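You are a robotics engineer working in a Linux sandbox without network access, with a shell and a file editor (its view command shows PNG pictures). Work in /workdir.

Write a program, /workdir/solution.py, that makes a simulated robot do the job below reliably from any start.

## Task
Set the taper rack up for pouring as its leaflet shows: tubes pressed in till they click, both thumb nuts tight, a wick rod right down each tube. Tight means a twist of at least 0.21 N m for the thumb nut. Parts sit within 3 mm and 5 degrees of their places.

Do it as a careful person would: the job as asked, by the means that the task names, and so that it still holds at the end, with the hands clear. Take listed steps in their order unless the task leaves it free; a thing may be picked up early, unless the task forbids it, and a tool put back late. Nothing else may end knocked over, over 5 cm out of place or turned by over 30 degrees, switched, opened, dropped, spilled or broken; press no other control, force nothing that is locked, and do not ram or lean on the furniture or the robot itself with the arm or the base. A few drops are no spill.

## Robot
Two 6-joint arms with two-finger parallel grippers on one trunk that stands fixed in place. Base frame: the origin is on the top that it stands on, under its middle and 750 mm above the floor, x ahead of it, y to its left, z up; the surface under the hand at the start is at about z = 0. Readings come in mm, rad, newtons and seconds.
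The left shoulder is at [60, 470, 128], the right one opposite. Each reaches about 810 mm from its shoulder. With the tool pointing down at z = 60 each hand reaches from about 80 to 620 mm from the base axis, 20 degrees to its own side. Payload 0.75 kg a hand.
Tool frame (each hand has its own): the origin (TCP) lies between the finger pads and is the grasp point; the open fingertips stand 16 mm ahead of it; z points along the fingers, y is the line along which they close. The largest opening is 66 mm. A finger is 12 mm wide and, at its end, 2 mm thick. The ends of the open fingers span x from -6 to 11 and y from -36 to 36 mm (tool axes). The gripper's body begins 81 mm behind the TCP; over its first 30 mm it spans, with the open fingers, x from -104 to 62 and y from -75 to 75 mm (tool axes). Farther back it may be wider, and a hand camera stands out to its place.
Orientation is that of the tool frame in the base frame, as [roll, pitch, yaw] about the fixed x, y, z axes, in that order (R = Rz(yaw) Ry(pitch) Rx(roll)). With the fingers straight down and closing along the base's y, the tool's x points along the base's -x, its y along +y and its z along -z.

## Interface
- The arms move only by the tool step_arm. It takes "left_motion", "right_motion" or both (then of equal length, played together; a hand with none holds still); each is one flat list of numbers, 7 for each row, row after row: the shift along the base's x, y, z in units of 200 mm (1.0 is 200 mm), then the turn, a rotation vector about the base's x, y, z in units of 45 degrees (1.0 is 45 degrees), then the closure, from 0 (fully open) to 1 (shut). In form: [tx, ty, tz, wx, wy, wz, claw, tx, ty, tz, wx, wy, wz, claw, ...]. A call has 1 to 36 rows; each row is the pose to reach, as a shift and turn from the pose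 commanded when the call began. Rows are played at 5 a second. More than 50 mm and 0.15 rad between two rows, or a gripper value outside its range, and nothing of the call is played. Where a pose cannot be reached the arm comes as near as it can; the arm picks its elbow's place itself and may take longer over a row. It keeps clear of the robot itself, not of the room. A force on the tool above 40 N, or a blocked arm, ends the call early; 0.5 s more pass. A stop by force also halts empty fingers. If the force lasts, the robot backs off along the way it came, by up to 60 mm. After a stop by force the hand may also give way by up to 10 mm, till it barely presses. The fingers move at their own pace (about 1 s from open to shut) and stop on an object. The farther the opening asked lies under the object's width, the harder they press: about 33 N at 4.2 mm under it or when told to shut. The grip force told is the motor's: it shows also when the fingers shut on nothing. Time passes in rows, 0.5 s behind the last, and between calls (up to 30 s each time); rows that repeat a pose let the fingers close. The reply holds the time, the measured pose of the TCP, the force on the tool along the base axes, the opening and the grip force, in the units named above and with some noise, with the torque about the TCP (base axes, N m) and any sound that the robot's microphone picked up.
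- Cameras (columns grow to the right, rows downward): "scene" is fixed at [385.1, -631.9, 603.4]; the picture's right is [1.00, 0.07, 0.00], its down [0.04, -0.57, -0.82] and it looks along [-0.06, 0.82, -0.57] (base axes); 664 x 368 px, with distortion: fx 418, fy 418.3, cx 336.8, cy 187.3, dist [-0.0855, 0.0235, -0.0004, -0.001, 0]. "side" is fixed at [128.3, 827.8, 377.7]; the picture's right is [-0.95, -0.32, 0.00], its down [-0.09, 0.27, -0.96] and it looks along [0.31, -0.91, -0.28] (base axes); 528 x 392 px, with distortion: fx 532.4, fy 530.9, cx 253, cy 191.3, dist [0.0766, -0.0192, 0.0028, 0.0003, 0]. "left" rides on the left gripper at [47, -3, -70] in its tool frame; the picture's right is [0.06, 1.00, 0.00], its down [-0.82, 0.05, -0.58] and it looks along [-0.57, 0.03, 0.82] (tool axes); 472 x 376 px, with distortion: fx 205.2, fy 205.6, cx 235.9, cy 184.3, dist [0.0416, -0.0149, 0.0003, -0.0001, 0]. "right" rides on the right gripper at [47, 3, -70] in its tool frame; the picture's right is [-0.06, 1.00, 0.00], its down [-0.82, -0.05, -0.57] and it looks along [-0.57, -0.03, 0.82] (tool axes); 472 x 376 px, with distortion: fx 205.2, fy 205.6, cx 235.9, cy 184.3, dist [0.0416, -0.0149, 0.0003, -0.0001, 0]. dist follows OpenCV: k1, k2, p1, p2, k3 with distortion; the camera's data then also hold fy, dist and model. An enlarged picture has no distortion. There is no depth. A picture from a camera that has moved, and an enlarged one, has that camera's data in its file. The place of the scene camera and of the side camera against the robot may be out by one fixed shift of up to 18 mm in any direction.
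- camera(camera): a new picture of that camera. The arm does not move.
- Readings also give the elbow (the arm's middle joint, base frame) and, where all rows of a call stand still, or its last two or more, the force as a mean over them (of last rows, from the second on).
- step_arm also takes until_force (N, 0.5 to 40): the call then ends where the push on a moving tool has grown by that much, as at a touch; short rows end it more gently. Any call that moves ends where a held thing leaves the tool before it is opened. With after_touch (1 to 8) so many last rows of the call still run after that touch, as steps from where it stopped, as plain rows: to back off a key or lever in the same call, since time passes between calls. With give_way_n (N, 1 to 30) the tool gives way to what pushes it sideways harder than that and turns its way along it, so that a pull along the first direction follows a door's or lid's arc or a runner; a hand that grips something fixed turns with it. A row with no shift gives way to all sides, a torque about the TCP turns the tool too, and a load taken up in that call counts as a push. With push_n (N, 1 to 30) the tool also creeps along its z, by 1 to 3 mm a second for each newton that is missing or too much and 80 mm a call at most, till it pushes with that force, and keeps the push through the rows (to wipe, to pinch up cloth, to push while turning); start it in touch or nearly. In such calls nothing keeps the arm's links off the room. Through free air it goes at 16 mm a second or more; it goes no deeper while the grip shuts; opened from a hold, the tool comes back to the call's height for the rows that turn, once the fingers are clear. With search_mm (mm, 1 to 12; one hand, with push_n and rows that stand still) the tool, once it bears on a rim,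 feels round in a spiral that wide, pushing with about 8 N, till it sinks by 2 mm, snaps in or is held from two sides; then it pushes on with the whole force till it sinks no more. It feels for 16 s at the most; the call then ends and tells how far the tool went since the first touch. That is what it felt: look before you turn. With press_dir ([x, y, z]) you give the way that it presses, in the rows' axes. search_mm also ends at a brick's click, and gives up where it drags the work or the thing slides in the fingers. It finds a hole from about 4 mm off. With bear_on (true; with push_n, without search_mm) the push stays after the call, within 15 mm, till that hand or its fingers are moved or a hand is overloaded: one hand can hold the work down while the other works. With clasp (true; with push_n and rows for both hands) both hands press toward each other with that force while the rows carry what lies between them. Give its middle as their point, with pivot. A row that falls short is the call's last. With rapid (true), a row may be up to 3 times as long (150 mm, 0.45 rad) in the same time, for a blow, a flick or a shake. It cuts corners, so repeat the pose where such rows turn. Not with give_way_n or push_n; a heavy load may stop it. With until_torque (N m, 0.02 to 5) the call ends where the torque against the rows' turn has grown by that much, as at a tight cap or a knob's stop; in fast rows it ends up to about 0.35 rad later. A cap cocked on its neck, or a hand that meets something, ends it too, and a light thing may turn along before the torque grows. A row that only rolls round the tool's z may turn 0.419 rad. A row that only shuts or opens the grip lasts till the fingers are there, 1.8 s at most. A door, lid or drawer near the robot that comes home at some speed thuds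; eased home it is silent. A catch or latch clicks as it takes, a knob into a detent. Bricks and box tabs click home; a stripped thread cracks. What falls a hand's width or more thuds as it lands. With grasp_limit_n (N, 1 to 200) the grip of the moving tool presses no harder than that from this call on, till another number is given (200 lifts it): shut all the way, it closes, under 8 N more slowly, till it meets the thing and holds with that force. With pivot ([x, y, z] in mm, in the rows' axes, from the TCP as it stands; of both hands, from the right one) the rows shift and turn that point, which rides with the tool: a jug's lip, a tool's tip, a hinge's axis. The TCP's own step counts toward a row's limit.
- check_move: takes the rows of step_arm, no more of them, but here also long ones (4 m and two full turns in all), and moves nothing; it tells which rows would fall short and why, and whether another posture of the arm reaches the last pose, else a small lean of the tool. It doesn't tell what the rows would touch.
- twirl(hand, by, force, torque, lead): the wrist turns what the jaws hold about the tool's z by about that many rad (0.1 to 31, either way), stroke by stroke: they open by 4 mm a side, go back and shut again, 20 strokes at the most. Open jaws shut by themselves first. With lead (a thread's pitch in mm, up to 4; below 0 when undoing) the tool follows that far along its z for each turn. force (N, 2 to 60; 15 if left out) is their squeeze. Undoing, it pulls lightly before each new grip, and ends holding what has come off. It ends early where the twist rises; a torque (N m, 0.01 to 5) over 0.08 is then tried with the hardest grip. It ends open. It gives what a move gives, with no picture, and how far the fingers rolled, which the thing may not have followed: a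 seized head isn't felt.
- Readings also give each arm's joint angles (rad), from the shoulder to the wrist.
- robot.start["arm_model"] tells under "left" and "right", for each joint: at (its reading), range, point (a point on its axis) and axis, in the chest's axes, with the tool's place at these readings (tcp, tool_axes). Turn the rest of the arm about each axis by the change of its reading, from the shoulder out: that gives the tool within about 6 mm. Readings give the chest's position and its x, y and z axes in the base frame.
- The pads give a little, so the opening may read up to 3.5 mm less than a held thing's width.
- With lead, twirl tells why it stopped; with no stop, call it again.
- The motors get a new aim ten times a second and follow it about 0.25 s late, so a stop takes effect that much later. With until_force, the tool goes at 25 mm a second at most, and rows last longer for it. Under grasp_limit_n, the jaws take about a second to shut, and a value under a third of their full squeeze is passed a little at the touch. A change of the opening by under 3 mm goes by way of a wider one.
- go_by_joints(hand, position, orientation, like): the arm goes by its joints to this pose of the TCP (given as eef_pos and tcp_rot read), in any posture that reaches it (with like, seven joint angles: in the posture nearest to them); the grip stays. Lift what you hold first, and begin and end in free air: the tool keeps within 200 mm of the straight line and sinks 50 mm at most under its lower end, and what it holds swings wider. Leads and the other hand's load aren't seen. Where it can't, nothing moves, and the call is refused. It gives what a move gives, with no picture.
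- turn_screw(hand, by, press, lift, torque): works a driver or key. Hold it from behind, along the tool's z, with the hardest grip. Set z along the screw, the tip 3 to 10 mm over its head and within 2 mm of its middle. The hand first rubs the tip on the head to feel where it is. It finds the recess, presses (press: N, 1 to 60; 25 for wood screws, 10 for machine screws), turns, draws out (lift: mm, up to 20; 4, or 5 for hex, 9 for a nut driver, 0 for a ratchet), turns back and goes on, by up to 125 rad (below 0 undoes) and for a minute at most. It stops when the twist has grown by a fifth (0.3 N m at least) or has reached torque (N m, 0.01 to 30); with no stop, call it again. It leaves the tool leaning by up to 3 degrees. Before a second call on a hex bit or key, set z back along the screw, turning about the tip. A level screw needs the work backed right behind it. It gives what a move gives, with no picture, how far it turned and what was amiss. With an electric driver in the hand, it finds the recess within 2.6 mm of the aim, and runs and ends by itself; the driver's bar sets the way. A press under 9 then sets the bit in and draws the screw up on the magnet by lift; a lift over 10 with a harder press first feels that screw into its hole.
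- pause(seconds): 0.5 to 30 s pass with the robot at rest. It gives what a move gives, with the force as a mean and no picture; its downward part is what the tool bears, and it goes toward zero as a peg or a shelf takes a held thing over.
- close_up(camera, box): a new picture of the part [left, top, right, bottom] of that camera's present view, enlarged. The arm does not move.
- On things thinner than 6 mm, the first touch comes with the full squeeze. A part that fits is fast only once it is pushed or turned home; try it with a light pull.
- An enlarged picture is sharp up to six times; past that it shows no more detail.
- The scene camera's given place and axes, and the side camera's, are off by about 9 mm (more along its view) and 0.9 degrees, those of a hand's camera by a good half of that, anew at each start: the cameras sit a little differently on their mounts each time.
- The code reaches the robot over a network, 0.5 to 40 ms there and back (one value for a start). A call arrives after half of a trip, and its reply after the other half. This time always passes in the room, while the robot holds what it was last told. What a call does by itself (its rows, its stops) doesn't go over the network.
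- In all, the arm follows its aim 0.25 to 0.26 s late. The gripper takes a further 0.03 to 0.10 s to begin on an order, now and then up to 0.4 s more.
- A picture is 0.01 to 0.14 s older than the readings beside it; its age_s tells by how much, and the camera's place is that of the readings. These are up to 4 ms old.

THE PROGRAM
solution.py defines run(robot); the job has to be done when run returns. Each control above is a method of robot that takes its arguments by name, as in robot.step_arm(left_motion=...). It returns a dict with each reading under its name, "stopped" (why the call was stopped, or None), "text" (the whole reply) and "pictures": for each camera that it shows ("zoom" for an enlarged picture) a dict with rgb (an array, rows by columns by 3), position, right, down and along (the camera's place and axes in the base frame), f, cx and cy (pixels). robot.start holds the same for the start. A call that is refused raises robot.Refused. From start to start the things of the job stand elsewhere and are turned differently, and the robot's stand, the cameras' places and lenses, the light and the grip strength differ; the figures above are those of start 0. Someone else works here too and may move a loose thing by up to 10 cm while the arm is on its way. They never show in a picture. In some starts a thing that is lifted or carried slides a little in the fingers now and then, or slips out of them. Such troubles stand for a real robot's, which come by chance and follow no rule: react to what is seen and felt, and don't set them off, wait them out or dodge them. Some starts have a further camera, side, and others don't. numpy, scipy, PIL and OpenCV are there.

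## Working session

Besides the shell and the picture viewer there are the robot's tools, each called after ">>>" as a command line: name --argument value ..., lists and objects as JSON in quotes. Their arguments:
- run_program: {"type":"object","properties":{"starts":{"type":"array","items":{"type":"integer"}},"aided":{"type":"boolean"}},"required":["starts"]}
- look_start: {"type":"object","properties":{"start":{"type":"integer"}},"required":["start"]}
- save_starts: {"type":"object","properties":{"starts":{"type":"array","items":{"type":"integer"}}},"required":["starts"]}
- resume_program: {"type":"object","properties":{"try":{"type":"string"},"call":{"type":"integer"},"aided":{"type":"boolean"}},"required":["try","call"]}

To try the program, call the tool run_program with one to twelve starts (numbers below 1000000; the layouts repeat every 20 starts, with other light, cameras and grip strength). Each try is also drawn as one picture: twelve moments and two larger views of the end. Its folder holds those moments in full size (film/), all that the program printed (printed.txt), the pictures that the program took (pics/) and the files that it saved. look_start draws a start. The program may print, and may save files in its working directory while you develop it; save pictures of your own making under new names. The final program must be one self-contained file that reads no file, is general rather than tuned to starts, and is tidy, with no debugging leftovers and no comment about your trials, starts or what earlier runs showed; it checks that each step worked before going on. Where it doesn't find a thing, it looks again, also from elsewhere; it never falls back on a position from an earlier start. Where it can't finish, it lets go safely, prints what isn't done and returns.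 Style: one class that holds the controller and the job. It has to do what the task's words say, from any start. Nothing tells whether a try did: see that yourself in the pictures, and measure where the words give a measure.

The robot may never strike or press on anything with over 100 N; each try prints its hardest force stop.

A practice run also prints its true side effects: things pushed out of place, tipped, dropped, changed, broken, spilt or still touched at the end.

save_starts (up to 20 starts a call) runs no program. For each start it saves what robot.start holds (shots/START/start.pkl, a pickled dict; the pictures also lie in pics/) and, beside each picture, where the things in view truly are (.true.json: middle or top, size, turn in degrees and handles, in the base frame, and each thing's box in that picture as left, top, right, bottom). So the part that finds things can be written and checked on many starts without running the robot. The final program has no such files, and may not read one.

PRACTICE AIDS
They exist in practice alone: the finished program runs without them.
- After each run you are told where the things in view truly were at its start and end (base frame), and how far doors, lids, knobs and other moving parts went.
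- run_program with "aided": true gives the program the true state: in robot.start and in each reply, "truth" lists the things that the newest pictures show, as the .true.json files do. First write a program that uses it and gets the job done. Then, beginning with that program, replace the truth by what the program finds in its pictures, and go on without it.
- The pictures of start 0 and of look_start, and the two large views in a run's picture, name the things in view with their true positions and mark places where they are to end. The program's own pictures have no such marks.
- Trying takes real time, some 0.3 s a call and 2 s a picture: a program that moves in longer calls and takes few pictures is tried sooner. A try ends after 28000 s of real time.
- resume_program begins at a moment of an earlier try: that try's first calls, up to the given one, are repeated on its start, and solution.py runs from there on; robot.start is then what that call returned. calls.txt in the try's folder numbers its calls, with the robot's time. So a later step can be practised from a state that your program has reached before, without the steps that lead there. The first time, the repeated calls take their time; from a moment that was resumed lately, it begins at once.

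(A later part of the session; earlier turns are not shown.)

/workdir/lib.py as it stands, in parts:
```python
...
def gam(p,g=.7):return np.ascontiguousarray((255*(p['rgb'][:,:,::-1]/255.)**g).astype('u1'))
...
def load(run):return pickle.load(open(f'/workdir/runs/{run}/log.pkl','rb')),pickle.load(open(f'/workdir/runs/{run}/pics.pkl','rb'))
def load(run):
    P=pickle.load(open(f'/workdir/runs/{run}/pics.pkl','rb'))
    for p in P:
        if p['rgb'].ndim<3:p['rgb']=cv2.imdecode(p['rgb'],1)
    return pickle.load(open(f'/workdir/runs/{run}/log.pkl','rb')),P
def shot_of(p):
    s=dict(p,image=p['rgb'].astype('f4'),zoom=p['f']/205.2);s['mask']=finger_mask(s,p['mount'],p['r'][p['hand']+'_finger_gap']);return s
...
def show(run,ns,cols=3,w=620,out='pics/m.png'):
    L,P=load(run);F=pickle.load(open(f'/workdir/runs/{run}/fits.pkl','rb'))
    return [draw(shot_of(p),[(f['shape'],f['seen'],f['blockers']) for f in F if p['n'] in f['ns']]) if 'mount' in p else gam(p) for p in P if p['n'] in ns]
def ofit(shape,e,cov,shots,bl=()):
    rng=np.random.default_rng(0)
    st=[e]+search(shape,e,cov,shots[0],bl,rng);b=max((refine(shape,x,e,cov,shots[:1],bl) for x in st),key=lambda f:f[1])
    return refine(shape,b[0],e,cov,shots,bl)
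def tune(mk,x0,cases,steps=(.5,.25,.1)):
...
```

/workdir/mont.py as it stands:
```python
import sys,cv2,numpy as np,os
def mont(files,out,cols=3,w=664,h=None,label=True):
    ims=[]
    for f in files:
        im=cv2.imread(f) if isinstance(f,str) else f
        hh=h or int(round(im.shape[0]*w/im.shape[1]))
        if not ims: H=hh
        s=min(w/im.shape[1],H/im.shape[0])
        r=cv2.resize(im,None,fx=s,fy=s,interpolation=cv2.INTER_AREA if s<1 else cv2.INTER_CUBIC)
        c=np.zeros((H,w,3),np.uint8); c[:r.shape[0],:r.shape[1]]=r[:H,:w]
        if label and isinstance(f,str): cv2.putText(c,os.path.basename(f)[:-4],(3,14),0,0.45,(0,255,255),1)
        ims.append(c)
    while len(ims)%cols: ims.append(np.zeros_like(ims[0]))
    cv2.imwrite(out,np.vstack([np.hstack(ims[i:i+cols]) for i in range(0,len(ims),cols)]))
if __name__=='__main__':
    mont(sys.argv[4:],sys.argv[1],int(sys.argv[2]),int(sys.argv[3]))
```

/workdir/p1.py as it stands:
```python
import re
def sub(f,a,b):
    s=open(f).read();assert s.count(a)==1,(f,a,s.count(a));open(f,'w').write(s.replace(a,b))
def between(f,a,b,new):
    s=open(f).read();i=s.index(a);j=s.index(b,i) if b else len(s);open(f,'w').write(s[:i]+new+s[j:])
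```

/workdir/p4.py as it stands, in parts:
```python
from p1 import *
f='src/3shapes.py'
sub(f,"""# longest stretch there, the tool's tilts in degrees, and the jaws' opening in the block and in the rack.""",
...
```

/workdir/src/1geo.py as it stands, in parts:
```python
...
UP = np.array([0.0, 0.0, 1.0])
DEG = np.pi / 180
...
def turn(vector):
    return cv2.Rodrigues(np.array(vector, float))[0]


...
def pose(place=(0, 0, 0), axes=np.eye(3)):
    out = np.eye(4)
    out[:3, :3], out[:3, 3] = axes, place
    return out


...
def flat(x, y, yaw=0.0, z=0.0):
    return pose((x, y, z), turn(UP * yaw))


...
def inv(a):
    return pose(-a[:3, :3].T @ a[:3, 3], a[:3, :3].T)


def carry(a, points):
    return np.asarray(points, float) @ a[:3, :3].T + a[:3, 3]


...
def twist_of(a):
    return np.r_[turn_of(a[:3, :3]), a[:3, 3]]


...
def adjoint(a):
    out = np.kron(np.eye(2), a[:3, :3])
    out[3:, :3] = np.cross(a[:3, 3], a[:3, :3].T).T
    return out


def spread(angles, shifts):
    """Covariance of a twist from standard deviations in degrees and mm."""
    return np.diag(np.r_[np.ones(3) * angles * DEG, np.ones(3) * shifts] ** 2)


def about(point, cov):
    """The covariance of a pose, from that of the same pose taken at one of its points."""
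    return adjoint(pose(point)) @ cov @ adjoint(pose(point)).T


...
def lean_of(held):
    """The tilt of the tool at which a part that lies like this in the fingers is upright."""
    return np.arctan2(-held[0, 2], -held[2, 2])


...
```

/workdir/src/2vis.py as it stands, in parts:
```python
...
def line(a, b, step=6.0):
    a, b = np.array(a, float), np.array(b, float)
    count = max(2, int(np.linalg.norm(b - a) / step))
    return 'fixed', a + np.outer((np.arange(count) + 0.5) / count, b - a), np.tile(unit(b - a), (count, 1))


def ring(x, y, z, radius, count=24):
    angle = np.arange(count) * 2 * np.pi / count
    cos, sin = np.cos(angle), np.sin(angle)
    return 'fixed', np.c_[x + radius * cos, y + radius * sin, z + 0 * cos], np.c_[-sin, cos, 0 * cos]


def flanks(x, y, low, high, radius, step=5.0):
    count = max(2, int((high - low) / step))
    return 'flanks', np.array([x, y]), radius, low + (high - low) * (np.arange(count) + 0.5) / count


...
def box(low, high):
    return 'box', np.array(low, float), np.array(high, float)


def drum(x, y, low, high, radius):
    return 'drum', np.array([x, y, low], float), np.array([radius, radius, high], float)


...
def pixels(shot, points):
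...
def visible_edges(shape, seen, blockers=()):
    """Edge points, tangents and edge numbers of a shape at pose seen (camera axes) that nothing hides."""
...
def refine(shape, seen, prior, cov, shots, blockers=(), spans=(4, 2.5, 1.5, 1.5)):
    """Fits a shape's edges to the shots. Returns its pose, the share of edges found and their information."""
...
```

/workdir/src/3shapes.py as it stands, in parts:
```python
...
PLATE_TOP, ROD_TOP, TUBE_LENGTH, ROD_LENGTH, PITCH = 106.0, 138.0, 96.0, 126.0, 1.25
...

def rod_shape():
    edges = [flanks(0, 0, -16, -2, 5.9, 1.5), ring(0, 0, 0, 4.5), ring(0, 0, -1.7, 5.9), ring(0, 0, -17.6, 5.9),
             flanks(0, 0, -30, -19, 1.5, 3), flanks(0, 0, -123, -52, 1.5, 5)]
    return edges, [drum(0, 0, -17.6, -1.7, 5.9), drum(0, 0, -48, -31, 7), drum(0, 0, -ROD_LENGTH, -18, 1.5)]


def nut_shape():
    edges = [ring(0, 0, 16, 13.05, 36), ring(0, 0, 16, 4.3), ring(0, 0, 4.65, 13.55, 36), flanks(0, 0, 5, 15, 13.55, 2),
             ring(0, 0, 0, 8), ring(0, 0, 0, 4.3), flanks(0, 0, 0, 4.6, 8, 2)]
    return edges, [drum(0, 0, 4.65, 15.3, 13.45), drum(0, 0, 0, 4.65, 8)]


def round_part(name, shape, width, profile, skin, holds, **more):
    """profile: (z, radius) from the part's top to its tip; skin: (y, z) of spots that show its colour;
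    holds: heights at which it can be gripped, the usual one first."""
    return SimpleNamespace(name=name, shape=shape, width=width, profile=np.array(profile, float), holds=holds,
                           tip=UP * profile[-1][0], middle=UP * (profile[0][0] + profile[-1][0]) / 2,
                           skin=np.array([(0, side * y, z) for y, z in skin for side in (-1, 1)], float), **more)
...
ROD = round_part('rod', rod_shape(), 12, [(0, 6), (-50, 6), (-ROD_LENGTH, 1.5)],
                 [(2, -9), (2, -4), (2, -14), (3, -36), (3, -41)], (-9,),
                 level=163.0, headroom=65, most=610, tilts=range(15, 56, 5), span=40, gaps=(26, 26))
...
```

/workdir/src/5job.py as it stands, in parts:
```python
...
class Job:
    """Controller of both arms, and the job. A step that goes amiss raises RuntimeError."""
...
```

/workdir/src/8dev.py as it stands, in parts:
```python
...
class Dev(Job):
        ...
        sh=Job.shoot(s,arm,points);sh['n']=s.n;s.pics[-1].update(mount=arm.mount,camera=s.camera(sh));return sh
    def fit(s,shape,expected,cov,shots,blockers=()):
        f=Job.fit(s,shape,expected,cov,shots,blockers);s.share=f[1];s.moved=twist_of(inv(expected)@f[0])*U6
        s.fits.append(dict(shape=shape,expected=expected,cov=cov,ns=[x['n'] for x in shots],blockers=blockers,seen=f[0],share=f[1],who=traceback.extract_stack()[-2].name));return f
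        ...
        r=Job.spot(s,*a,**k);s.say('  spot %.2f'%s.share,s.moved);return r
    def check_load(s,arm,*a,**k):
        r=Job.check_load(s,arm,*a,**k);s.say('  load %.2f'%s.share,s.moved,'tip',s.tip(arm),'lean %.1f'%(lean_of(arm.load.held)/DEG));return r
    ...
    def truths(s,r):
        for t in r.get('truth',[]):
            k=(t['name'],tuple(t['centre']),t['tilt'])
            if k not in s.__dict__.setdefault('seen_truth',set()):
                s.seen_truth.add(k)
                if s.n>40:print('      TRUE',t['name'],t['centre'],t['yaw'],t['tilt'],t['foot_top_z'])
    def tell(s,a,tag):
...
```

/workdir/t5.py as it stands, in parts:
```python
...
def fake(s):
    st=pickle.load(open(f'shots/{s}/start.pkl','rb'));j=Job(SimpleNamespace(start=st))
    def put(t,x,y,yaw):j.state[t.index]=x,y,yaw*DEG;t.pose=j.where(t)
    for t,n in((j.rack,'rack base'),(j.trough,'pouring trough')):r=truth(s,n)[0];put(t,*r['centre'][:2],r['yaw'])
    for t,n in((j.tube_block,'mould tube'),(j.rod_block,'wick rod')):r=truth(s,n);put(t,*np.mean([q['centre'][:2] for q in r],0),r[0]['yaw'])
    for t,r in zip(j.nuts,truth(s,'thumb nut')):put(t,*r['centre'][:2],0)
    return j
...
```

View /workdir/pics/m.png

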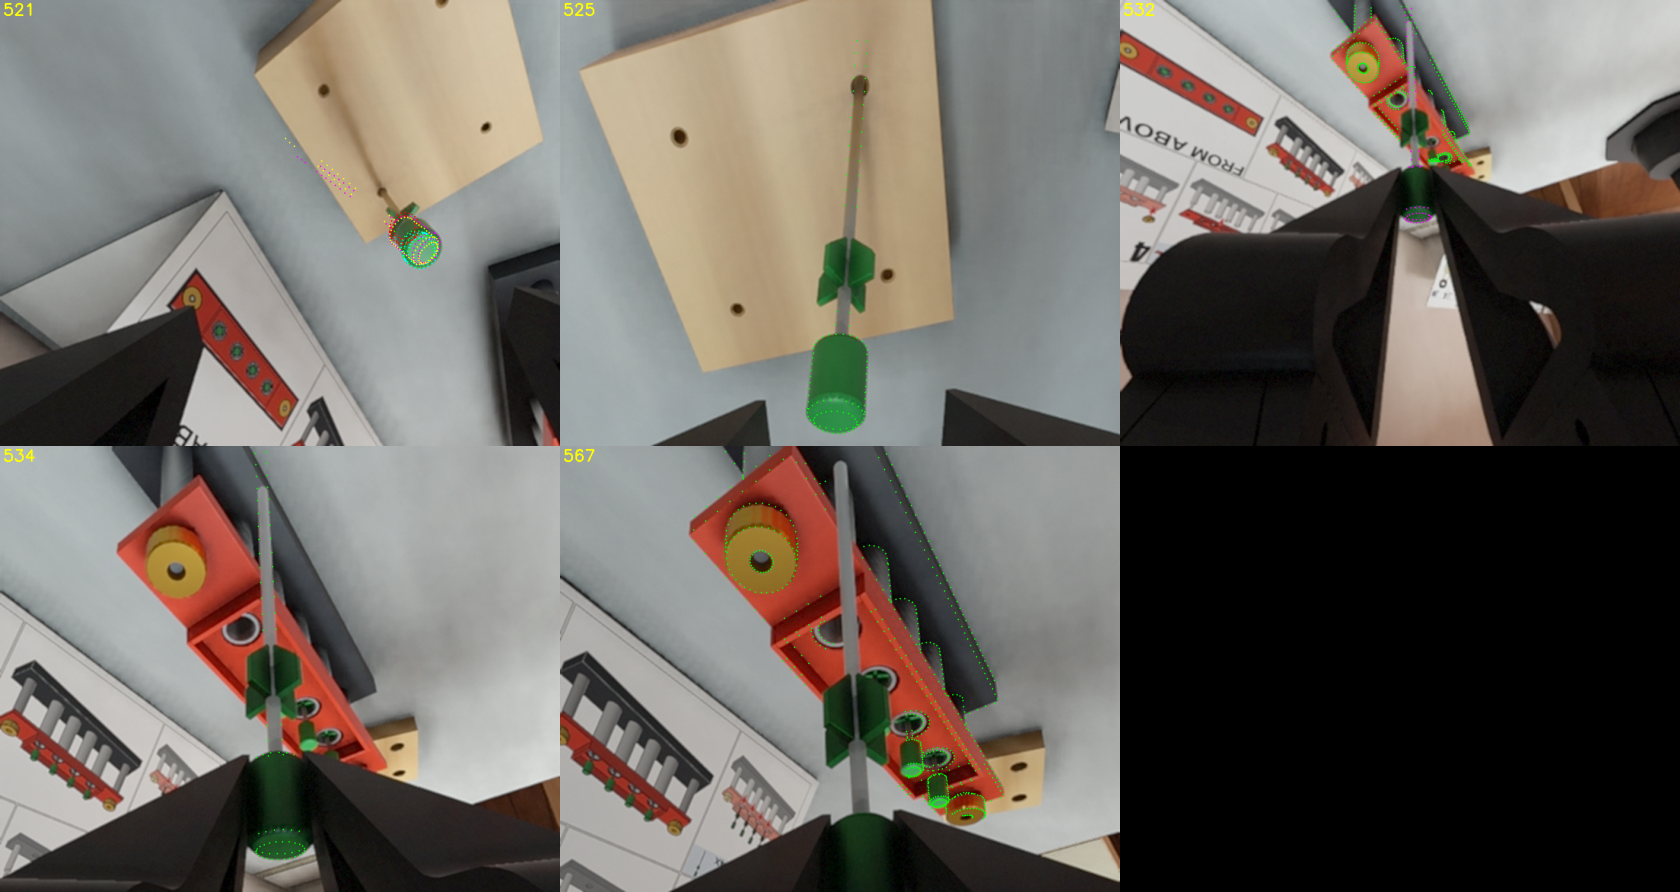

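```bash
cd /workdir && cat > t13.py <<'EOF'
from lib import *
C=[]
for run in('020_start8','020_start1','018_start32','018_start21','017_start7'):
    L,P=load(run);F=pickle.load(open(f'runs/{run}/fits.pkl','rb'));P={p['n']:p for p in P}
    for f in F:
        if f['who']=='check_load' and any(e[0]=='flanks' and e[2]==5.9 for e in f['shape'][0]):
            T=[t for l in L if l['n'] in f['ns'] for t in l['r'].get('truth',[]) if t['name']=='wick rod' and t['centre'][2]>150]
            C.append(dict(run=run,e=f['expected'],seen=f['seen'],P=[P[n] for n in f['ns']],T=T[:1]))
pickle.dump(C,open('heldrods.pkl','wb'));ims=[]
for c in C:
    p=c['P'][-1];W=p['camera']@c['seen'];u=pixels(p,carry(c['seen'],[0,0,-126]))
    print(c['run'],p['n'],'zoom %.1f'%(p['f']/205),carry(W,[0,0,-63]),'tilt %.1f'%(np.arccos(W[2,2])/DEG),[(t['centre'],t['tilt'],t['foot_top_z']) for t in c['T']])
    M=np.array([[5,0,100-5*u[0]],[0,5,150-5*u[1]]]);im=cv2.warpAffine(gam(p),M,(200,300),flags=cv2.INTER_CUBIC);cv2.line(im,(60,150),(75,150),(0,255,0));cv2.line(im,(125,150),(140,150),(0,255,0));cv2.putText(im,str(p['n']),(5,20),0,.6,(0,255,255),2);ims.append(im)
mont(ims,'pics/m.png',9,190)
EOF
python3 t13.py
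```

```text
020_start8 361 zoom 1.7 [329.33  30.61 211.33] tilt 15.6 [([324.0, 32.0, 211.0], 15, [148.0, 274.0])]
020_start8 373 zoom 1.7 [326.18  25.47 230.24] tilt 14.6 [([321.0, 27.0, 229.0], 14, [166.0, 293.0])]
020_start8 383 zoom 1.7 [325.03  21.97 233.83] tilt 14.0 [([320.0, 24.0, 233.0], 13, [169.0, 296.0])]
020_start8 396 zoom 1.7 [325.13  24.81 227.35] tilt 14.8 [([320.0, 26.0, 226.0], 13, [163.0, 290.0])]
020_start8 407 zoom 1.7 [321.67  28.04 233.54] tilt 14.6 [([316.0, 30.0, 232.0], 13, [169.0, 296.0])]
020_start8 417 zoom 1.7 [324.5   23.38 236.38] tilt 13.6 [([319.0, 25.0, 235.0], 12, [172.0, 298.0])]
020_start8 446 zoom 1.8 [321.62 -12.3  216.67] tilt 16.7 [([317.0, -11.0, 215.0], 16, [152.0, 279.0])]
020_start8 473 zoom 1.7 [318.65 -38.75 216.33] tilt 5.0 [([314.0, -36.0, 215.0], 4, [151.0, 278.0])]
020_start8 534 zoom 1.9 [318.01 -69.67 229.6 ] tilt 3.9 [([316.0, -64.0, 229.0], 5, [166.0, 293.0])]
020_start8 546 zoom 1.9 [318.03 -68.6  231.93] tilt 0.4 [([316.0, -63.0, 232.0], 6, [168.0, 295.0])]
020_start8 557 zoom 1.8 [316.58 -74.06 231.6 ] tilt 0.4 [([315.0, -68.0, 232.0], 6, [168.0, 295.0])]
020_start8 568 zoom 1.8 [316.77 -78.77 231.74] tilt 0.8 [([315.0, -72.0, 232.0], 6, [168.0, 296.0])]
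020_start8 580 zoom 1.8 [316.58 -77.84 229.94] tilt 1.5 [([315.0, -71.0, 230.0], 6, [166.0, 294.0])]
020_start8 590 zoom 1.8 [315.59 -78.13 229.  ] tilt 1.5 [([314.0, -71.0, 229.0], 6, [165.0, 293.0])]
020_start8 600 zoom 1.8 [315.07 -80.37 229.89] tilt 2.7 [([313.0, -74.0, 230.0], 4, [166.0, 294.0])]
020_start1 509 zoom 1.7 [308.48 199.42 227.71] tilt 15.9 [([312.0, 200.0, 227.0], 13, [163.0, 291.0])]
020_start1 545 zoom 1.7 [318.82 -57.09 216.16] tilt 1.3 [([321.0, -57.0, 216.0], 1, [153.0, 279.0])]
020_start1 572 zoom 2.1 [359.69 -43.58 220.33] tilt 0.9 [([362.0, -43.0, 220.0], 1, [157.0, 283.0])]
020_start1 599 zoom 2.3 [376.34 -61.78 223.9 ] tilt 2.5 [([377.0, -62.0, 222.0], 1, [159.0, 285.0])]
018_start32 371 zoom 1.7 [244.65 -90.69 235.11] tilt 1.6 []
018_start32 395 zoom 1.7 [292.44 -34.63 218.2 ] tilt 0.5 []
018_start32 420 zoom 1.8 [307.43 -44.92 226.62] tilt 3.6 []
018_start32 447 zoom 2.2 [337.11 -33.39 226.99] tilt 2.3 []
018_start21 463 zoom 1.7 [289.35 -58.46 214.23] tilt 0.9 []
018_start21 489 zoom 1.7 [311.62 -58.15 212.9 ] tilt 1.9 []
018_start21 516 zoom 1.9 [349.48 -55.71 221.94] tilt 1.3 []
018_start21 530 zoom 2.0 [351.7  -50.92 228.26] tilt 1.5 []
018_start21 540 zoom 2.0 [352.94 -50.17 229.52] tilt 0.4 []
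018_start21 610 zoom 2.1 [369.08 -76.43 221.67] tilt 0.7 []
017_start7 367 zoom 1.7 [ 312.88 -196.99  241.3 ] tilt 1.1 [([307.0, -197.0, 241.0], 1, [177.0, 304.0])]
017_start7 396 zoom 1.7 [ 288.15 -134.39  234.66] tilt 1.9 [([283.0, -135.0, 234.0], 2, [171.0, 298.0])]
017_start7 420 zoom 1.7 [327.94 -85.8  230.03] tilt 3.4 [([323.0, -86.0, 230.0], 1, [167.0, 293.0])]
017_start7 444 zoom 1.8 [333.29 -89.18 230.44] tilt 2.6 [([328.0, -90.0, 230.0], 3, [167.0, 294.0])]
```

View /workdir/pics/m.png

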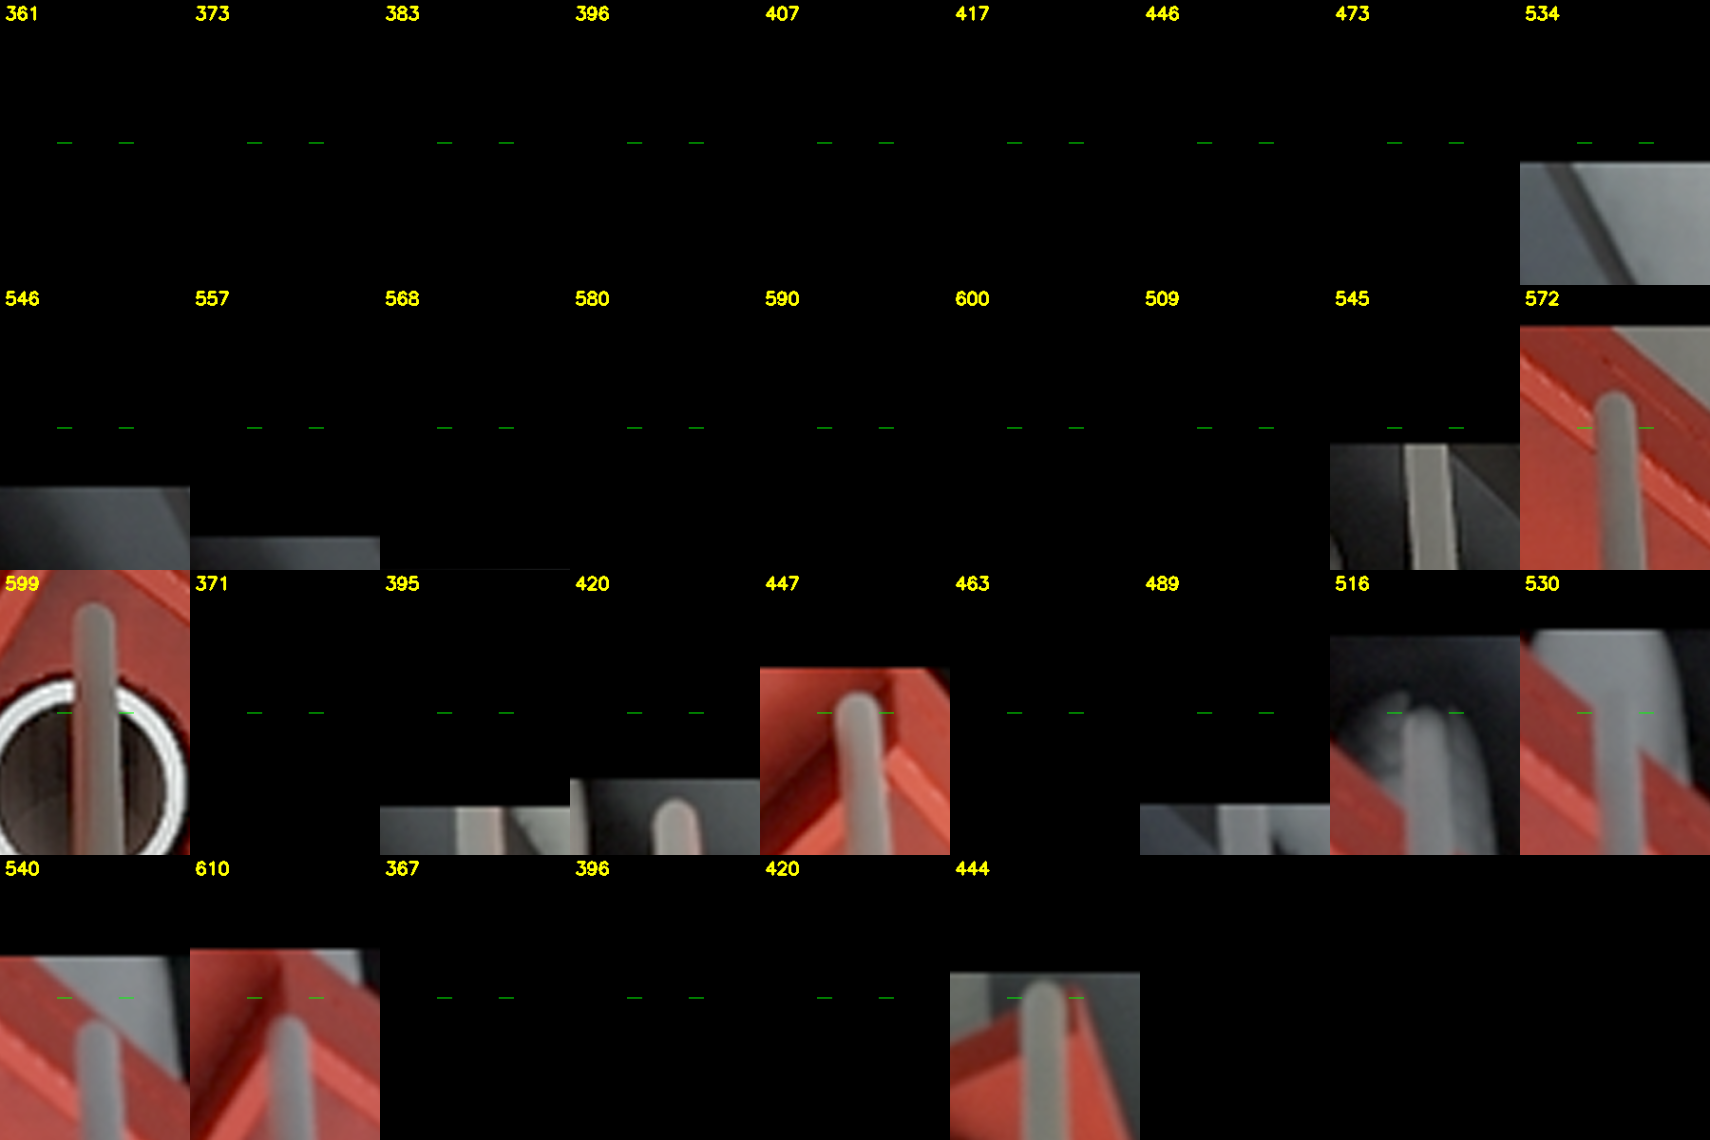

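```bash
cd /workdir && cat > t14.py <<'EOF'
from lib import *
C=pickle.load(open('heldrods.pkl','rb'));ims=[]
for k in(0,6,7,8,11,15,16,17,18,19,23,30):
    c=C[k];p=c['P'][-1];u=pixels(p,carry(c['seen'],[0,0,-28]));s=5.5/(p['f']/205)
    M=np.array([[s,0,150-s*u[0]],[0,s,280-s*u[1]]]);im=cv2.warpAffine(gam(p,.55),M,(300,600),flags=cv2.INTER_CUBIC)
    for v in pixels(p,carry(c['seen'],visible_edges(ROD.shape,c['seen'])[0])):cv2.circle(im,tuple(np.round(M@[*v,1]).astype(int).tolist()),1,(255,0,255),-1)
    cv2.putText(im,str(p['n']),(5,20),0,.6,(0,255,255),2);ims.append(im)
mont(ims,'pics/m.png',6,300)
EOF
python3 t14.py
```

```text
(no output)
```

View /workdir/pics/m.png

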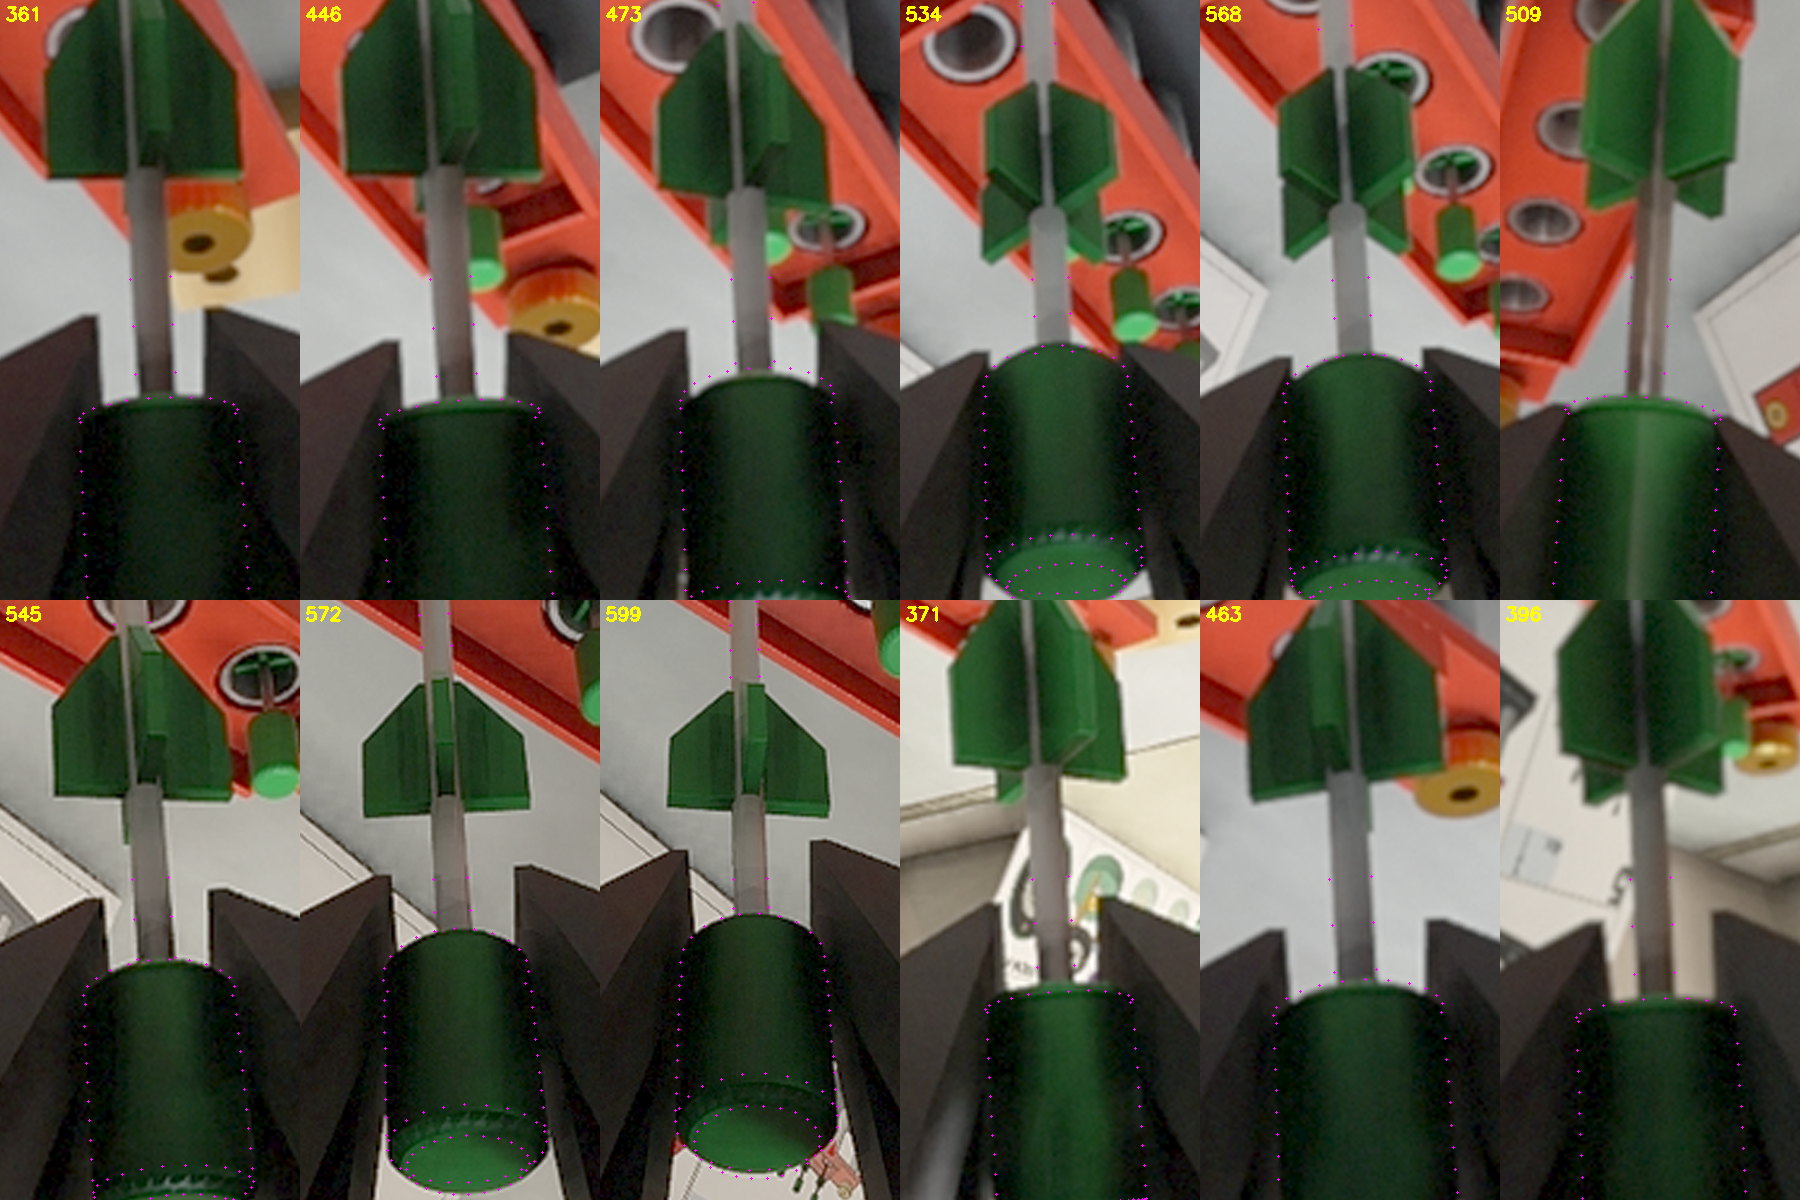

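```bash
cd /workdir && cat > t15.py <<'EOF'
from lib import *
C=pickle.load(open('heldrods.pkl','rb'))
def mk(z0=-38,z1=-46,z2=-54,r=8,r2=2,t=.8,k0=-17.6,k1=-1.7,rk=5.9,rt=4.5,rs=1.5):
    edges=[flanks(0,0,-16,-2,rk,2),ring(0,0,0,rt),ring(0,0,k1,rk),ring(0,0,k0,rk),flanks(0,0,z0+1,-19,rs,3),flanks(0,0,-123,z2-2,rs,5),ring(0,0,-125.5,1.3,12)]
    solids=[drum(0,0,k0,k1,rk),drum(0,0,-126,-18,rs),box((-r,-t,z1),(r,t,z0)),box((-t,-r,z1),(t,r,z0)),box((-r/2-1,-t,(z1+z2)/2),(r/2+1,t,z0)),box((-t,-r/2-1,(z1+z2)/2),(t,r/2+1,z0))]
    for q in range(4):
        for s in(-1,1):
            c=carry(flat(0,0,q*np.pi/2),[(2,s*t,z0),(r,s*t,z0),(r,s*t,z1),(r2,s*t,z2)])
            edges+=[line(a,b,2) for a,b in zip(c,c[1:])]
    return edges,solids
def rolls(shape,e,cov,sh,n=9):
    return max((refine(shape,e@flat(0,0,a),e@flat(0,0,a),cov,sh,spans=(8,4,2.5,1.5,1.5)) for a in np.arange(n)*np.pi/2/n),key=lambda f:f[1])
if __name__=='__main__':
    good=[c for k,c in enumerate(C) if not 8<=k<=15 and k not in(1,2,3,4)]
    cov=about(UP*-9,spread((1.,1.,10),(1,1,2)));x=[-38,-46,-54,8,2,.8,-17.6,-1.7,5.9,4.5,1.5]
    for c in good:c['sh']=[shot_of(c['P'][-1])]
    for z in(-36,-38,-40,-42):
        print(z,np.mean([rolls(mk(z,z-8,z-16),c['e'],cov,c['sh'],5)[1] for c in good[::3]]))
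    for it in range(2):
        cases=[]
        for c in good:
            f=rolls(mk(*x),c['e'],cov,c['sh']);a=twist_of(inv(c['e'])@f[0])[2];cases.append((f[0],c['e']@flat(0,0,a),cov,c['sh'],()))
        x=tune(mk,x,cases[::2] if it==0 else cases,steps=(1,.4) if it==0 else (.2,))
    for st,e,cv,sh,_ in cases:f=refine(mk(*x),st,e,cv,sh);print('%.2f'%f[1],twist_of(inv(e)@f[0])*np.r_[[1/DEG]*3,1,1,1])
EOF
export OMP_NUM_THREADS=1 OPENBLAS_NUM_THREADS=1; time python3 t15.py
```

```text
-36 0.691375580397592
-38 0.6835489639377014
-40 0.6412722092592208
-42 0.6385747910298994
start 0.6936156895289957
[-37.2 -45.2 -54.    7.6   1.2   0.8 -17.6  -0.7   6.3   4.9   1.5] 0.7466172640493854
start 0.7552202824329477
[-37.  -45.  -53.8   7.6   1.2   0.8 -17.6  -0.7   6.3   4.9   1.5] 0.7622046088064346
0.72 [ 0.28  0.12 -0.23  0.68  0.16  0.21]
0.70 [ 0.06 -0.62 -0.02  0.87 -0.08  0.1 ]
0.77 [ 0.58 -0.54 -0.21  0.43  0.18  0.5 ]
0.74 [-0.29 -0.59  0.07  1.21  0.51 -0.74]
0.80 [ 0.16 -0.06 -0.06  0.26  0.11 -0.48]
0.81 [-1.24 -0.28  0.03  1.01  0.38 -0.94]
0.82 [ 0.08 -0.08  0.07  0.81 -0.07 -1.03]
0.81 [ 0.57 -0.32 -0.05  0.04  0.44  0.81]
0.80 [ 0.45 -0.24  0.03  0.62 -0.44 -0.81]
0.78 [-0.18  0.13 -0.3   0.2   0.37  0.86]
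0.76 [ 0.24 -0.21  0.37 -0.37 -1.02 -0.77]
0.70 [ 0.26 -0.22  0.07  1.73 -0.34 -1.08]
0.73 [-0.07 -0.09 -0.01  1.19  0.37 -0.51]
0.76 [-0.   -0.31 -0.03  1.7  -0.2  -0.8 ]
0.79 [-0.3  -0.88  0.04  0.26  0.01 -0.38]
0.80 [-0.54 -0.42 -0.03  0.75  0.12 -0.57]
0.79 [ 0.04 -0.23 -0.02  0.85  0.11 -0.62]
0.70 [-0.09 -0.8  -0.45 -0.02 -0.17 -0.04]
0.77 [-0.13 -0.44 -0.25  0.24 -0.41  0.31]
0.69 [-0.34  0.01 -0.06  0.13  0.88  0.94]
0.76 [ 0.46 -0.06 -0.41  0.66 -1.01 -0.2 ]
real	1m36.174s
user	1m31.975s
sys	0m0.227s
```

```bash
cd /workdir && cat > t16.py <<'EOF'
from t15 import *
good=[c for k,c in enumerate(C) if not 8<=k<=15 and k not in(1,2,3,4)]
cov=about(UP*-9,spread((1.,1.,10),(1,1,2)));x=[-37,-45,-53.8,7.6,1.2,.8]
for c in C:c['sh']=[shot_of(c['P'][-1])]
cases=[]
for c in good:
    f=rolls(mk(*x),c['e'],cov,c['sh']);a=twist_of(inv(c['e'])@f[0])[2];cases.append((f[0],c['e']@flat(0,0,a),cov,c['sh'],()))
x=tune(mk,x,cases,steps=(.4,.2));V=mk(*x)
for k,c in enumerate(C):
    M=c['P'][-1]['mount'];held=M@c['e'];A=adjoint(inv(held));cv=about(inv(held)[:3,3],spread((1.5,1.5,10),(1,1,3)))+A@spread((0,7,0),(4,0,6))@A.T
    o=[];t=time.time()
    for d in(0,7,-7):
        e=inv(M)@pose(axes=turn([0,d*DEG,0]))@held
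        f0=ofit(ROD.shape,e,cv-about(inv(held)[:3,3],spread((0,0,9.99),0)),c['sh'])
        st=[inv(M)@pose(axes=turn([0,p*DEG,0]))@M@f0[0]@flat(0,0,a*DEG) for p in(-8,-4,0,4,8) for a in range(0,90,15)]
        f=max((refine(V,s_,s_,cv,c['sh'],spans=(6,4,2.5,1.5)) for s_ in st),key=lambda f:f[1])
        o+=['%5.1f/%.2f %5.1f/%.2f |'%((lean_of(M@f0[0])-lean_of(held))/DEG,f0[1],(lean_of(M@f[0])-lean_of(held))/DEG,f[1])]
    W=c['P'][-1]['camera']@f[0]
    print(c['run'],c['P'][-1]['n'],'lean %.0f'%(lean_of(held)/DEG),*o,'tilt %.1f'%(np.arccos(W[2,2])/DEG),[t['tilt'] for t in c['T']],'%.1fs'%((time.time()-t)/3))
EOF
export OMP_NUM_THREADS=1 OPENBLAS_NUM_THREADS=1; time python3 t16.py
```

```text
start 0.7350016672973559
[-36.8 -44.6 -53.8   7.6   1.    0.8] 0.7407051118568388
020_start8 361 lean 49   1.3/0.71   0.5/0.66 |   1.8/0.74   2.3/0.70 |  -8.0/0.66   0.8/0.66 | tilt 15.5 [15] 1.1s
020_start8 373 lean 50   0.2/0.80   0.9/0.71 |   0.7/0.77   1.0/0.71 |   0.2/0.79   0.8/0.73 | tilt 15.1 [14] 1.2s
020_start8 383 lean 50   0.1/0.79   0.7/0.73 |   0.3/0.79   0.7/0.74 |   0.0/0.80   0.7/0.74 | tilt 14.8 [13] 1.2s
020_start8 396 lean 50   0.4/0.86   0.8/0.75 |   0.8/0.84   0.7/0.75 |   0.2/0.85   0.5/0.75 | tilt 15.2 [13] 1.2s
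020_start8 407 lean 50   0.1/0.85   0.9/0.74 |   0.3/0.85   0.5/0.73 |  -0.1/0.87   0.3/0.75 | tilt 14.9 [13] 1.1s
020_start8 417 lean 50  -0.1/0.81   0.3/0.74 |   0.2/0.84   0.6/0.74 |  -0.1/0.82   0.4/0.72 | tilt 14.1 [12] 1.2s
020_start8 446 lean 51  -0.2/0.81  -0.8/0.75 |   0.0/0.79   0.7/0.76 |  -0.4/0.79   0.7/0.76 | tilt 17.7 [16] 1.2s
020_start8 473 lean 39   0.7/0.76   0.6/0.74 |   6.9/0.74   0.6/0.74 |   0.4/0.75   0.6/0.74 | tilt 4.9 [4] 1.3s
020_start8 534 lean 33   0.3/0.77  -3.4/0.71 |   0.5/0.79  -3.4/0.70 | -10.3/0.59  -6.3/0.76 | tilt 4.6 [5] 1.3s
020_start8 546 lean 34   1.2/0.77  -3.2/0.70 |   1.5/0.77  -3.0/0.70 |  -4.9/0.73  -5.3/0.70 | tilt 6.1 [6] 1.3s
020_start8 557 lean 35   2.1/0.77  -3.5/0.77 |   2.3/0.76  -3.5/0.77 |  -5.8/0.70  -5.0/0.72 | tilt 6.1 [6] 1.2s
020_start8 568 lean 36   1.5/0.77  -4.1/0.73 |   1.7/0.78  -3.5/0.74 |  -8.3/0.73  -5.0/0.70 | tilt 5.3 [6] 1.2s
020_start8 580 lean 37   0.9/0.80  -4.5/0.75 |   1.3/0.81  -4.6/0.73 |   0.7/0.79  -4.7/0.76 | tilt 3.9 [6] 1.2s
020_start8 590 lean 38   0.5/0.81  -4.9/0.73 |   5.6/0.73  -3.3/0.69 |  -0.5/0.72  -7.0/0.71 | tilt 6.0 [6] 1.2s
020_start8 600 lean 38   1.6/0.82   1.9/0.72 |   2.0/0.81  -3.6/0.72 |  -9.7/0.68  -5.4/0.67 | tilt 3.7 [4] 1.3s
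020_start1 509 lean 46   5.3/0.85   4.0/0.74 |   5.5/0.85   3.9/0.74 |  -0.9/0.68   1.1/0.73 | tilt 11.8 [13] 1.2s
020_start1 545 lean 36  -1.2/0.83  -1.1/0.78 |  11.3/0.71  10.0/0.73 |  -1.4/0.83  -1.0/0.77 | tilt 1.2 [1] 1.3s
020_start1 572 lean 24   1.4/0.81   0.5/0.79 |   2.1/0.79  -1.1/0.78 |  -0.4/0.82  -0.4/0.83 | tilt 0.8 [1] 1.2s
020_start1 599 lean 19  -2.9/0.83   0.4/0.86 |  -0.8/0.79   0.4/0.86 |  -3.3/0.83   0.4/0.85 | tilt 0.9 [1] 1.2s
018_start32 371 lean 49  -0.5/0.81   0.9/0.79 |  -0.2/0.81   1.2/0.79 |  -5.7/0.68  -1.0/0.81 | tilt 2.4 [] 1.2s
018_start32 395 lean 39   1.0/0.81   0.6/0.79 |   7.2/0.79   0.6/0.79 |   0.7/0.79   0.8/0.80 | tilt 0.2 [] 1.2s
018_start32 420 lean 36   4.1/0.80   3.3/0.74 |   9.1/0.74   0.8/0.73 |  -2.8/0.79  -2.5/0.80 | tilt 2.2 [] 1.2s
018_start32 447 lean 23   0.2/0.86   0.6/0.81 |   0.6/0.83   0.6/0.81 |  -0.1/0.84   0.6/0.81 | tilt 2.1 [] 1.3s
018_start21 463 lean 38   0.2/0.76   0.1/0.73 |   7.3/0.69   0.1/0.74 |   0.1/0.75   0.1/0.74 | tilt 0.9 [] 1.2s
018_start21 489 lean 36  -0.1/0.69   0.0/0.71 |   5.9/0.74   0.0/0.70 |  -0.3/0.70   0.1/0.70 | tilt 1.9 [] 1.3s
018_start21 516 lean 24  -1.6/0.71  -0.5/0.77 |   6.0/0.75   0.8/0.78 |  -2.9/0.73   0.5/0.79 | tilt 1.2 [] 1.3s
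018_start21 530 lean 24  -0.7/0.74  -0.4/0.76 |   2.4/0.75  -0.9/0.74 |  -3.2/0.71  -0.4/0.76 | tilt 1.3 [] 1.3s
018_start21 540 lean 23   1.6/0.76   0.3/0.78 |   2.1/0.78  -0.7/0.80 |  -7.0/0.69  -1.2/0.73 | tilt 2.0 [] 1.2s
018_start21 610 lean 19   0.9/0.87   0.1/0.77 |   1.0/0.84   0.1/0.77 |   0.8/0.88  -0.4/0.76 | tilt 1.5 [] 1.3s
017_start7 367 lean 54   1.0/0.70   2.4/0.70 |   0.8/0.76  -1.9/0.65 | -10.3/0.61   1.6/0.69 | tilt 0.4 [1] 1.1s
017_start7 396 lean 48  -0.3/0.74  -0.6/0.72 |   0.4/0.73   1.3/0.68 |  -6.6/0.62  -0.7/0.72 | tilt 2.7 [2] 1.2s
017_start7 420 lean 42  -0.0/0.78   3.1/0.69 |   7.0/0.80   8.3/0.70 |  -2.1/0.80  -2.1/0.75 | tilt 0.7 [1] 1.3s
017_start7 444 lean 33   0.1/0.70   0.2/0.73 |   6.7/0.77   0.4/0.73 |  -0.1/0.71   0.4/0.73 | tilt 2.4 [3] 1.2s
real	2m43.366s
user	2m32.692s
sys	0m3.362s
```

```bash
cd /workdir && cat > p6.py <<'EOF'
from p1 import *
f='src/3shapes.py'
between(f,"def rod_shape","def nut_shape",'''def rod_shape():
    edges = [flanks(0, 0, -16, -2, 5.9, 1.5), ring(0, 0, 0, 4.5), ring(0, 0, -1.7, 5.9), ring(0, 0, -17.6, 5.9),
             flanks(0, 0, -36, -19, 1.5, 3), flanks(0, 0, -123, -56, 1.5, 5)]
    return edges, [drum(0, 0, -17.6, -1.7, 5.9), drum(0, 0, -48, -37, 7), drum(0, 0, -ROD_LENGTH, -18, 1.5)]


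def vaned_rod_shape():
    """A rod with its four vanes and its tip, which tell its lean where it is seen from one side only."""
    edges, (knob, _, shaft) = rod_shape()
    for quarter, side in itertools.product(range(4), (-0.8, 0.8)):
        corners = carry(flat(0, 0, quarter * np.pi / 2), [(2, side, -36.8), (7.6, side, -36.8), (7.6, side, -44.6), (1, side, -53.8)])
        edges += [line(a, b, 1.2) for a, b in itertools.pairwise(corners)]
    vanes = [box((-x, -y, low), (x, y, -36.8)) for r, low in ((7.6, -44.6), (4.8, -49.2)) for x, y in ((r, 0.8), (0.8, r))]
    return edges + [ring(0, 0, 0.5 - ROD_LENGTH, 1.3, 12)], [knob, shaft] + vanes


''')
sub(f,"(3, -36), (3, -41)]","(3, -40), (3, -45)]")
EOF
python3 p6.py; cat > t16.py <<'EOF'
from lib import *
C=pickle.load(open('heldrods.pkl','rb'));V=vaned_rod_shape();j=SimpleNamespace(rng=np.random.default_rng(0))
for k,c in enumerate(C):
    if k%2!=int(sys.argv[1]) or k in(2,3,4,5,12,13):continue
    sh=[shot_of(c['P'][-1])];M=c['P'][-1]['mount'];o=[];t=time.time()
    for d in(0,7,-7):
        held=pose(axes=turn([0,d*DEG,0]))@M@c['e'];F=[]
        for a in range(0,90,15):
            h=held@flat(0,0,a*DEG);A=adjoint(inv(h));cv=about(inv(h)[:3,3],spread((1.5,1.5,5),(1,1,3)))
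            F+=[Job.fit(j,V,inv(M)@h,[cv,cv+A@spread((0,7,0),(4,0,6))@A.T],sh)]
        f=max(F,key=lambda f:f[1]);o+=['%5.1f/%.2f |'%((lean_of(M@f[0])-lean_of(M@c['e']))/DEG,f[1])]
    W=c['P'][-1]['camera']@f[0]
    print(c['run'],c['P'][-1]['n'],'lean %.0f'%(lean_of(held)/DEG),*o,'tilt %.1f'%(np.arccos(W[2,2])/DEG),[t['tilt'] for t in c['T']],'%.1fs'%((time.time()-t)/3))
EOF
export OMP_NUM_THREADS=1 OPENBLAS_NUM_THREADS=1; (python3 t16.py 0 > /tmp/a.txt 2>&1 & python3 t16.py 1 > /tmp/b.txt 2>&1; wait); sort /tmp/a.txt /tmp/b.txt
```

```text
017_start7 367 lean 47   0.2/0.65 |   1.0/0.65 |  -6.2/0.65 | tilt 7.4 [1] 4.2s
017_start7 396 lean 41  -0.5/0.69 |   1.6/0.66 |  -0.8/0.69 | tilt 2.8 [2] 4.1s
017_start7 420 lean 35   1.3/0.69 |  -1.6/0.71 |  -2.0/0.71 | tilt 0.6 [1] 4.2s
017_start7 444 lean 26   0.2/0.72 |   0.6/0.73 |   0.3/0.72 | tilt 2.4 [3] 4.2s
018_start21 463 lean 31  -0.3/0.71 |   0.3/0.73 |   0.1/0.73 | tilt 0.9 [] 4.3s
018_start21 489 lean 29  -0.2/0.71 |   0.0/0.72 |  -2.8/0.66 | tilt 1.3 [] 4.2s
018_start21 516 lean 17  -0.6/0.81 |  -0.5/0.81 |  -0.6/0.81 | tilt 1.5 [] 4.3s
018_start21 530 lean 17  -0.4/0.82 |  -0.4/0.81 |  -0.4/0.82 | tilt 1.4 [] 4.3s
018_start21 540 lean 16  -0.3/0.82 |  -0.5/0.82 |  -0.7/0.82 | tilt 1.6 [] 4.3s
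018_start21 610 lean 12  -0.3/0.78 |   0.8/0.80 |   0.5/0.79 | tilt 0.8 [] 4.3s
018_start32 371 lean 42   1.1/0.78 |   1.4/0.78 |  -1.9/0.77 | tilt 3.2 [] 4.1s
018_start32 395 lean 32   0.2/0.76 |   0.7/0.77 |   0.4/0.77 | tilt 0.6 [] 4.3s
018_start32 420 lean 29  -2.4/0.79 |  -2.4/0.79 |  -2.5/0.79 | tilt 2.2 [] 4.3s
018_start32 447 lean 16   0.7/0.81 |   0.7/0.81 |   0.7/0.81 | tilt 2.0 [] 4.3s
020_start1 509 lean 39   1.1/0.74 |   4.6/0.71 |   4.4/0.73 | tilt 15.0 [13] 4.4s
020_start1 545 lean 29  -0.7/0.77 |  -0.8/0.77 |  -2.5/0.77 | tilt 1.4 [1] 4.4s
020_start1 572 lean 17  -0.3/0.84 |  -0.3/0.85 |  -0.3/0.84 | tilt 0.8 [1] 4.4s
020_start1 599 lean 12   0.4/0.86 |   0.6/0.86 |   0.4/0.86 | tilt 1.0 [1] 4.3s
020_start8 361 lean 42   0.6/0.66 |   2.2/0.67 |  -3.1/0.63 | tilt 11.6 [15] 4.4s
020_start8 373 lean 43   0.2/0.71 |   1.0/0.71 |   0.7/0.69 | tilt 15.0 [14] 4.3s
020_start8 446 lean 44   0.1/0.73 |   0.9/0.73 |   0.6/0.73 | tilt 17.7 [16] 4.2s
020_start8 473 lean 32   0.6/0.72 |   0.7/0.73 |   0.4/0.72 | tilt 4.7 [4] 4.3s
020_start8 534 lean 26  -3.0/0.72 |  -4.7/0.73 |  -5.4/0.74 | tilt 3.9 [5] 4.4s
020_start8 546 lean 27  -2.2/0.72 |  -5.0/0.69 |  -4.9/0.72 | tilt 5.7 [6] 4.3s
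020_start8 557 lean 28  -3.8/0.76 |  -4.8/0.74 |  -4.7/0.73 | tilt 5.8 [6] 4.4s
020_start8 568 lean 29  -2.7/0.76 |  -0.7/0.76 |  -5.0/0.71 | tilt 5.3 [6] 4.1s
020_start8 600 lean 31  -3.4/0.75 |  -3.2/0.75 |  -5.1/0.73 | tilt 3.3 [4] 4.2s
```

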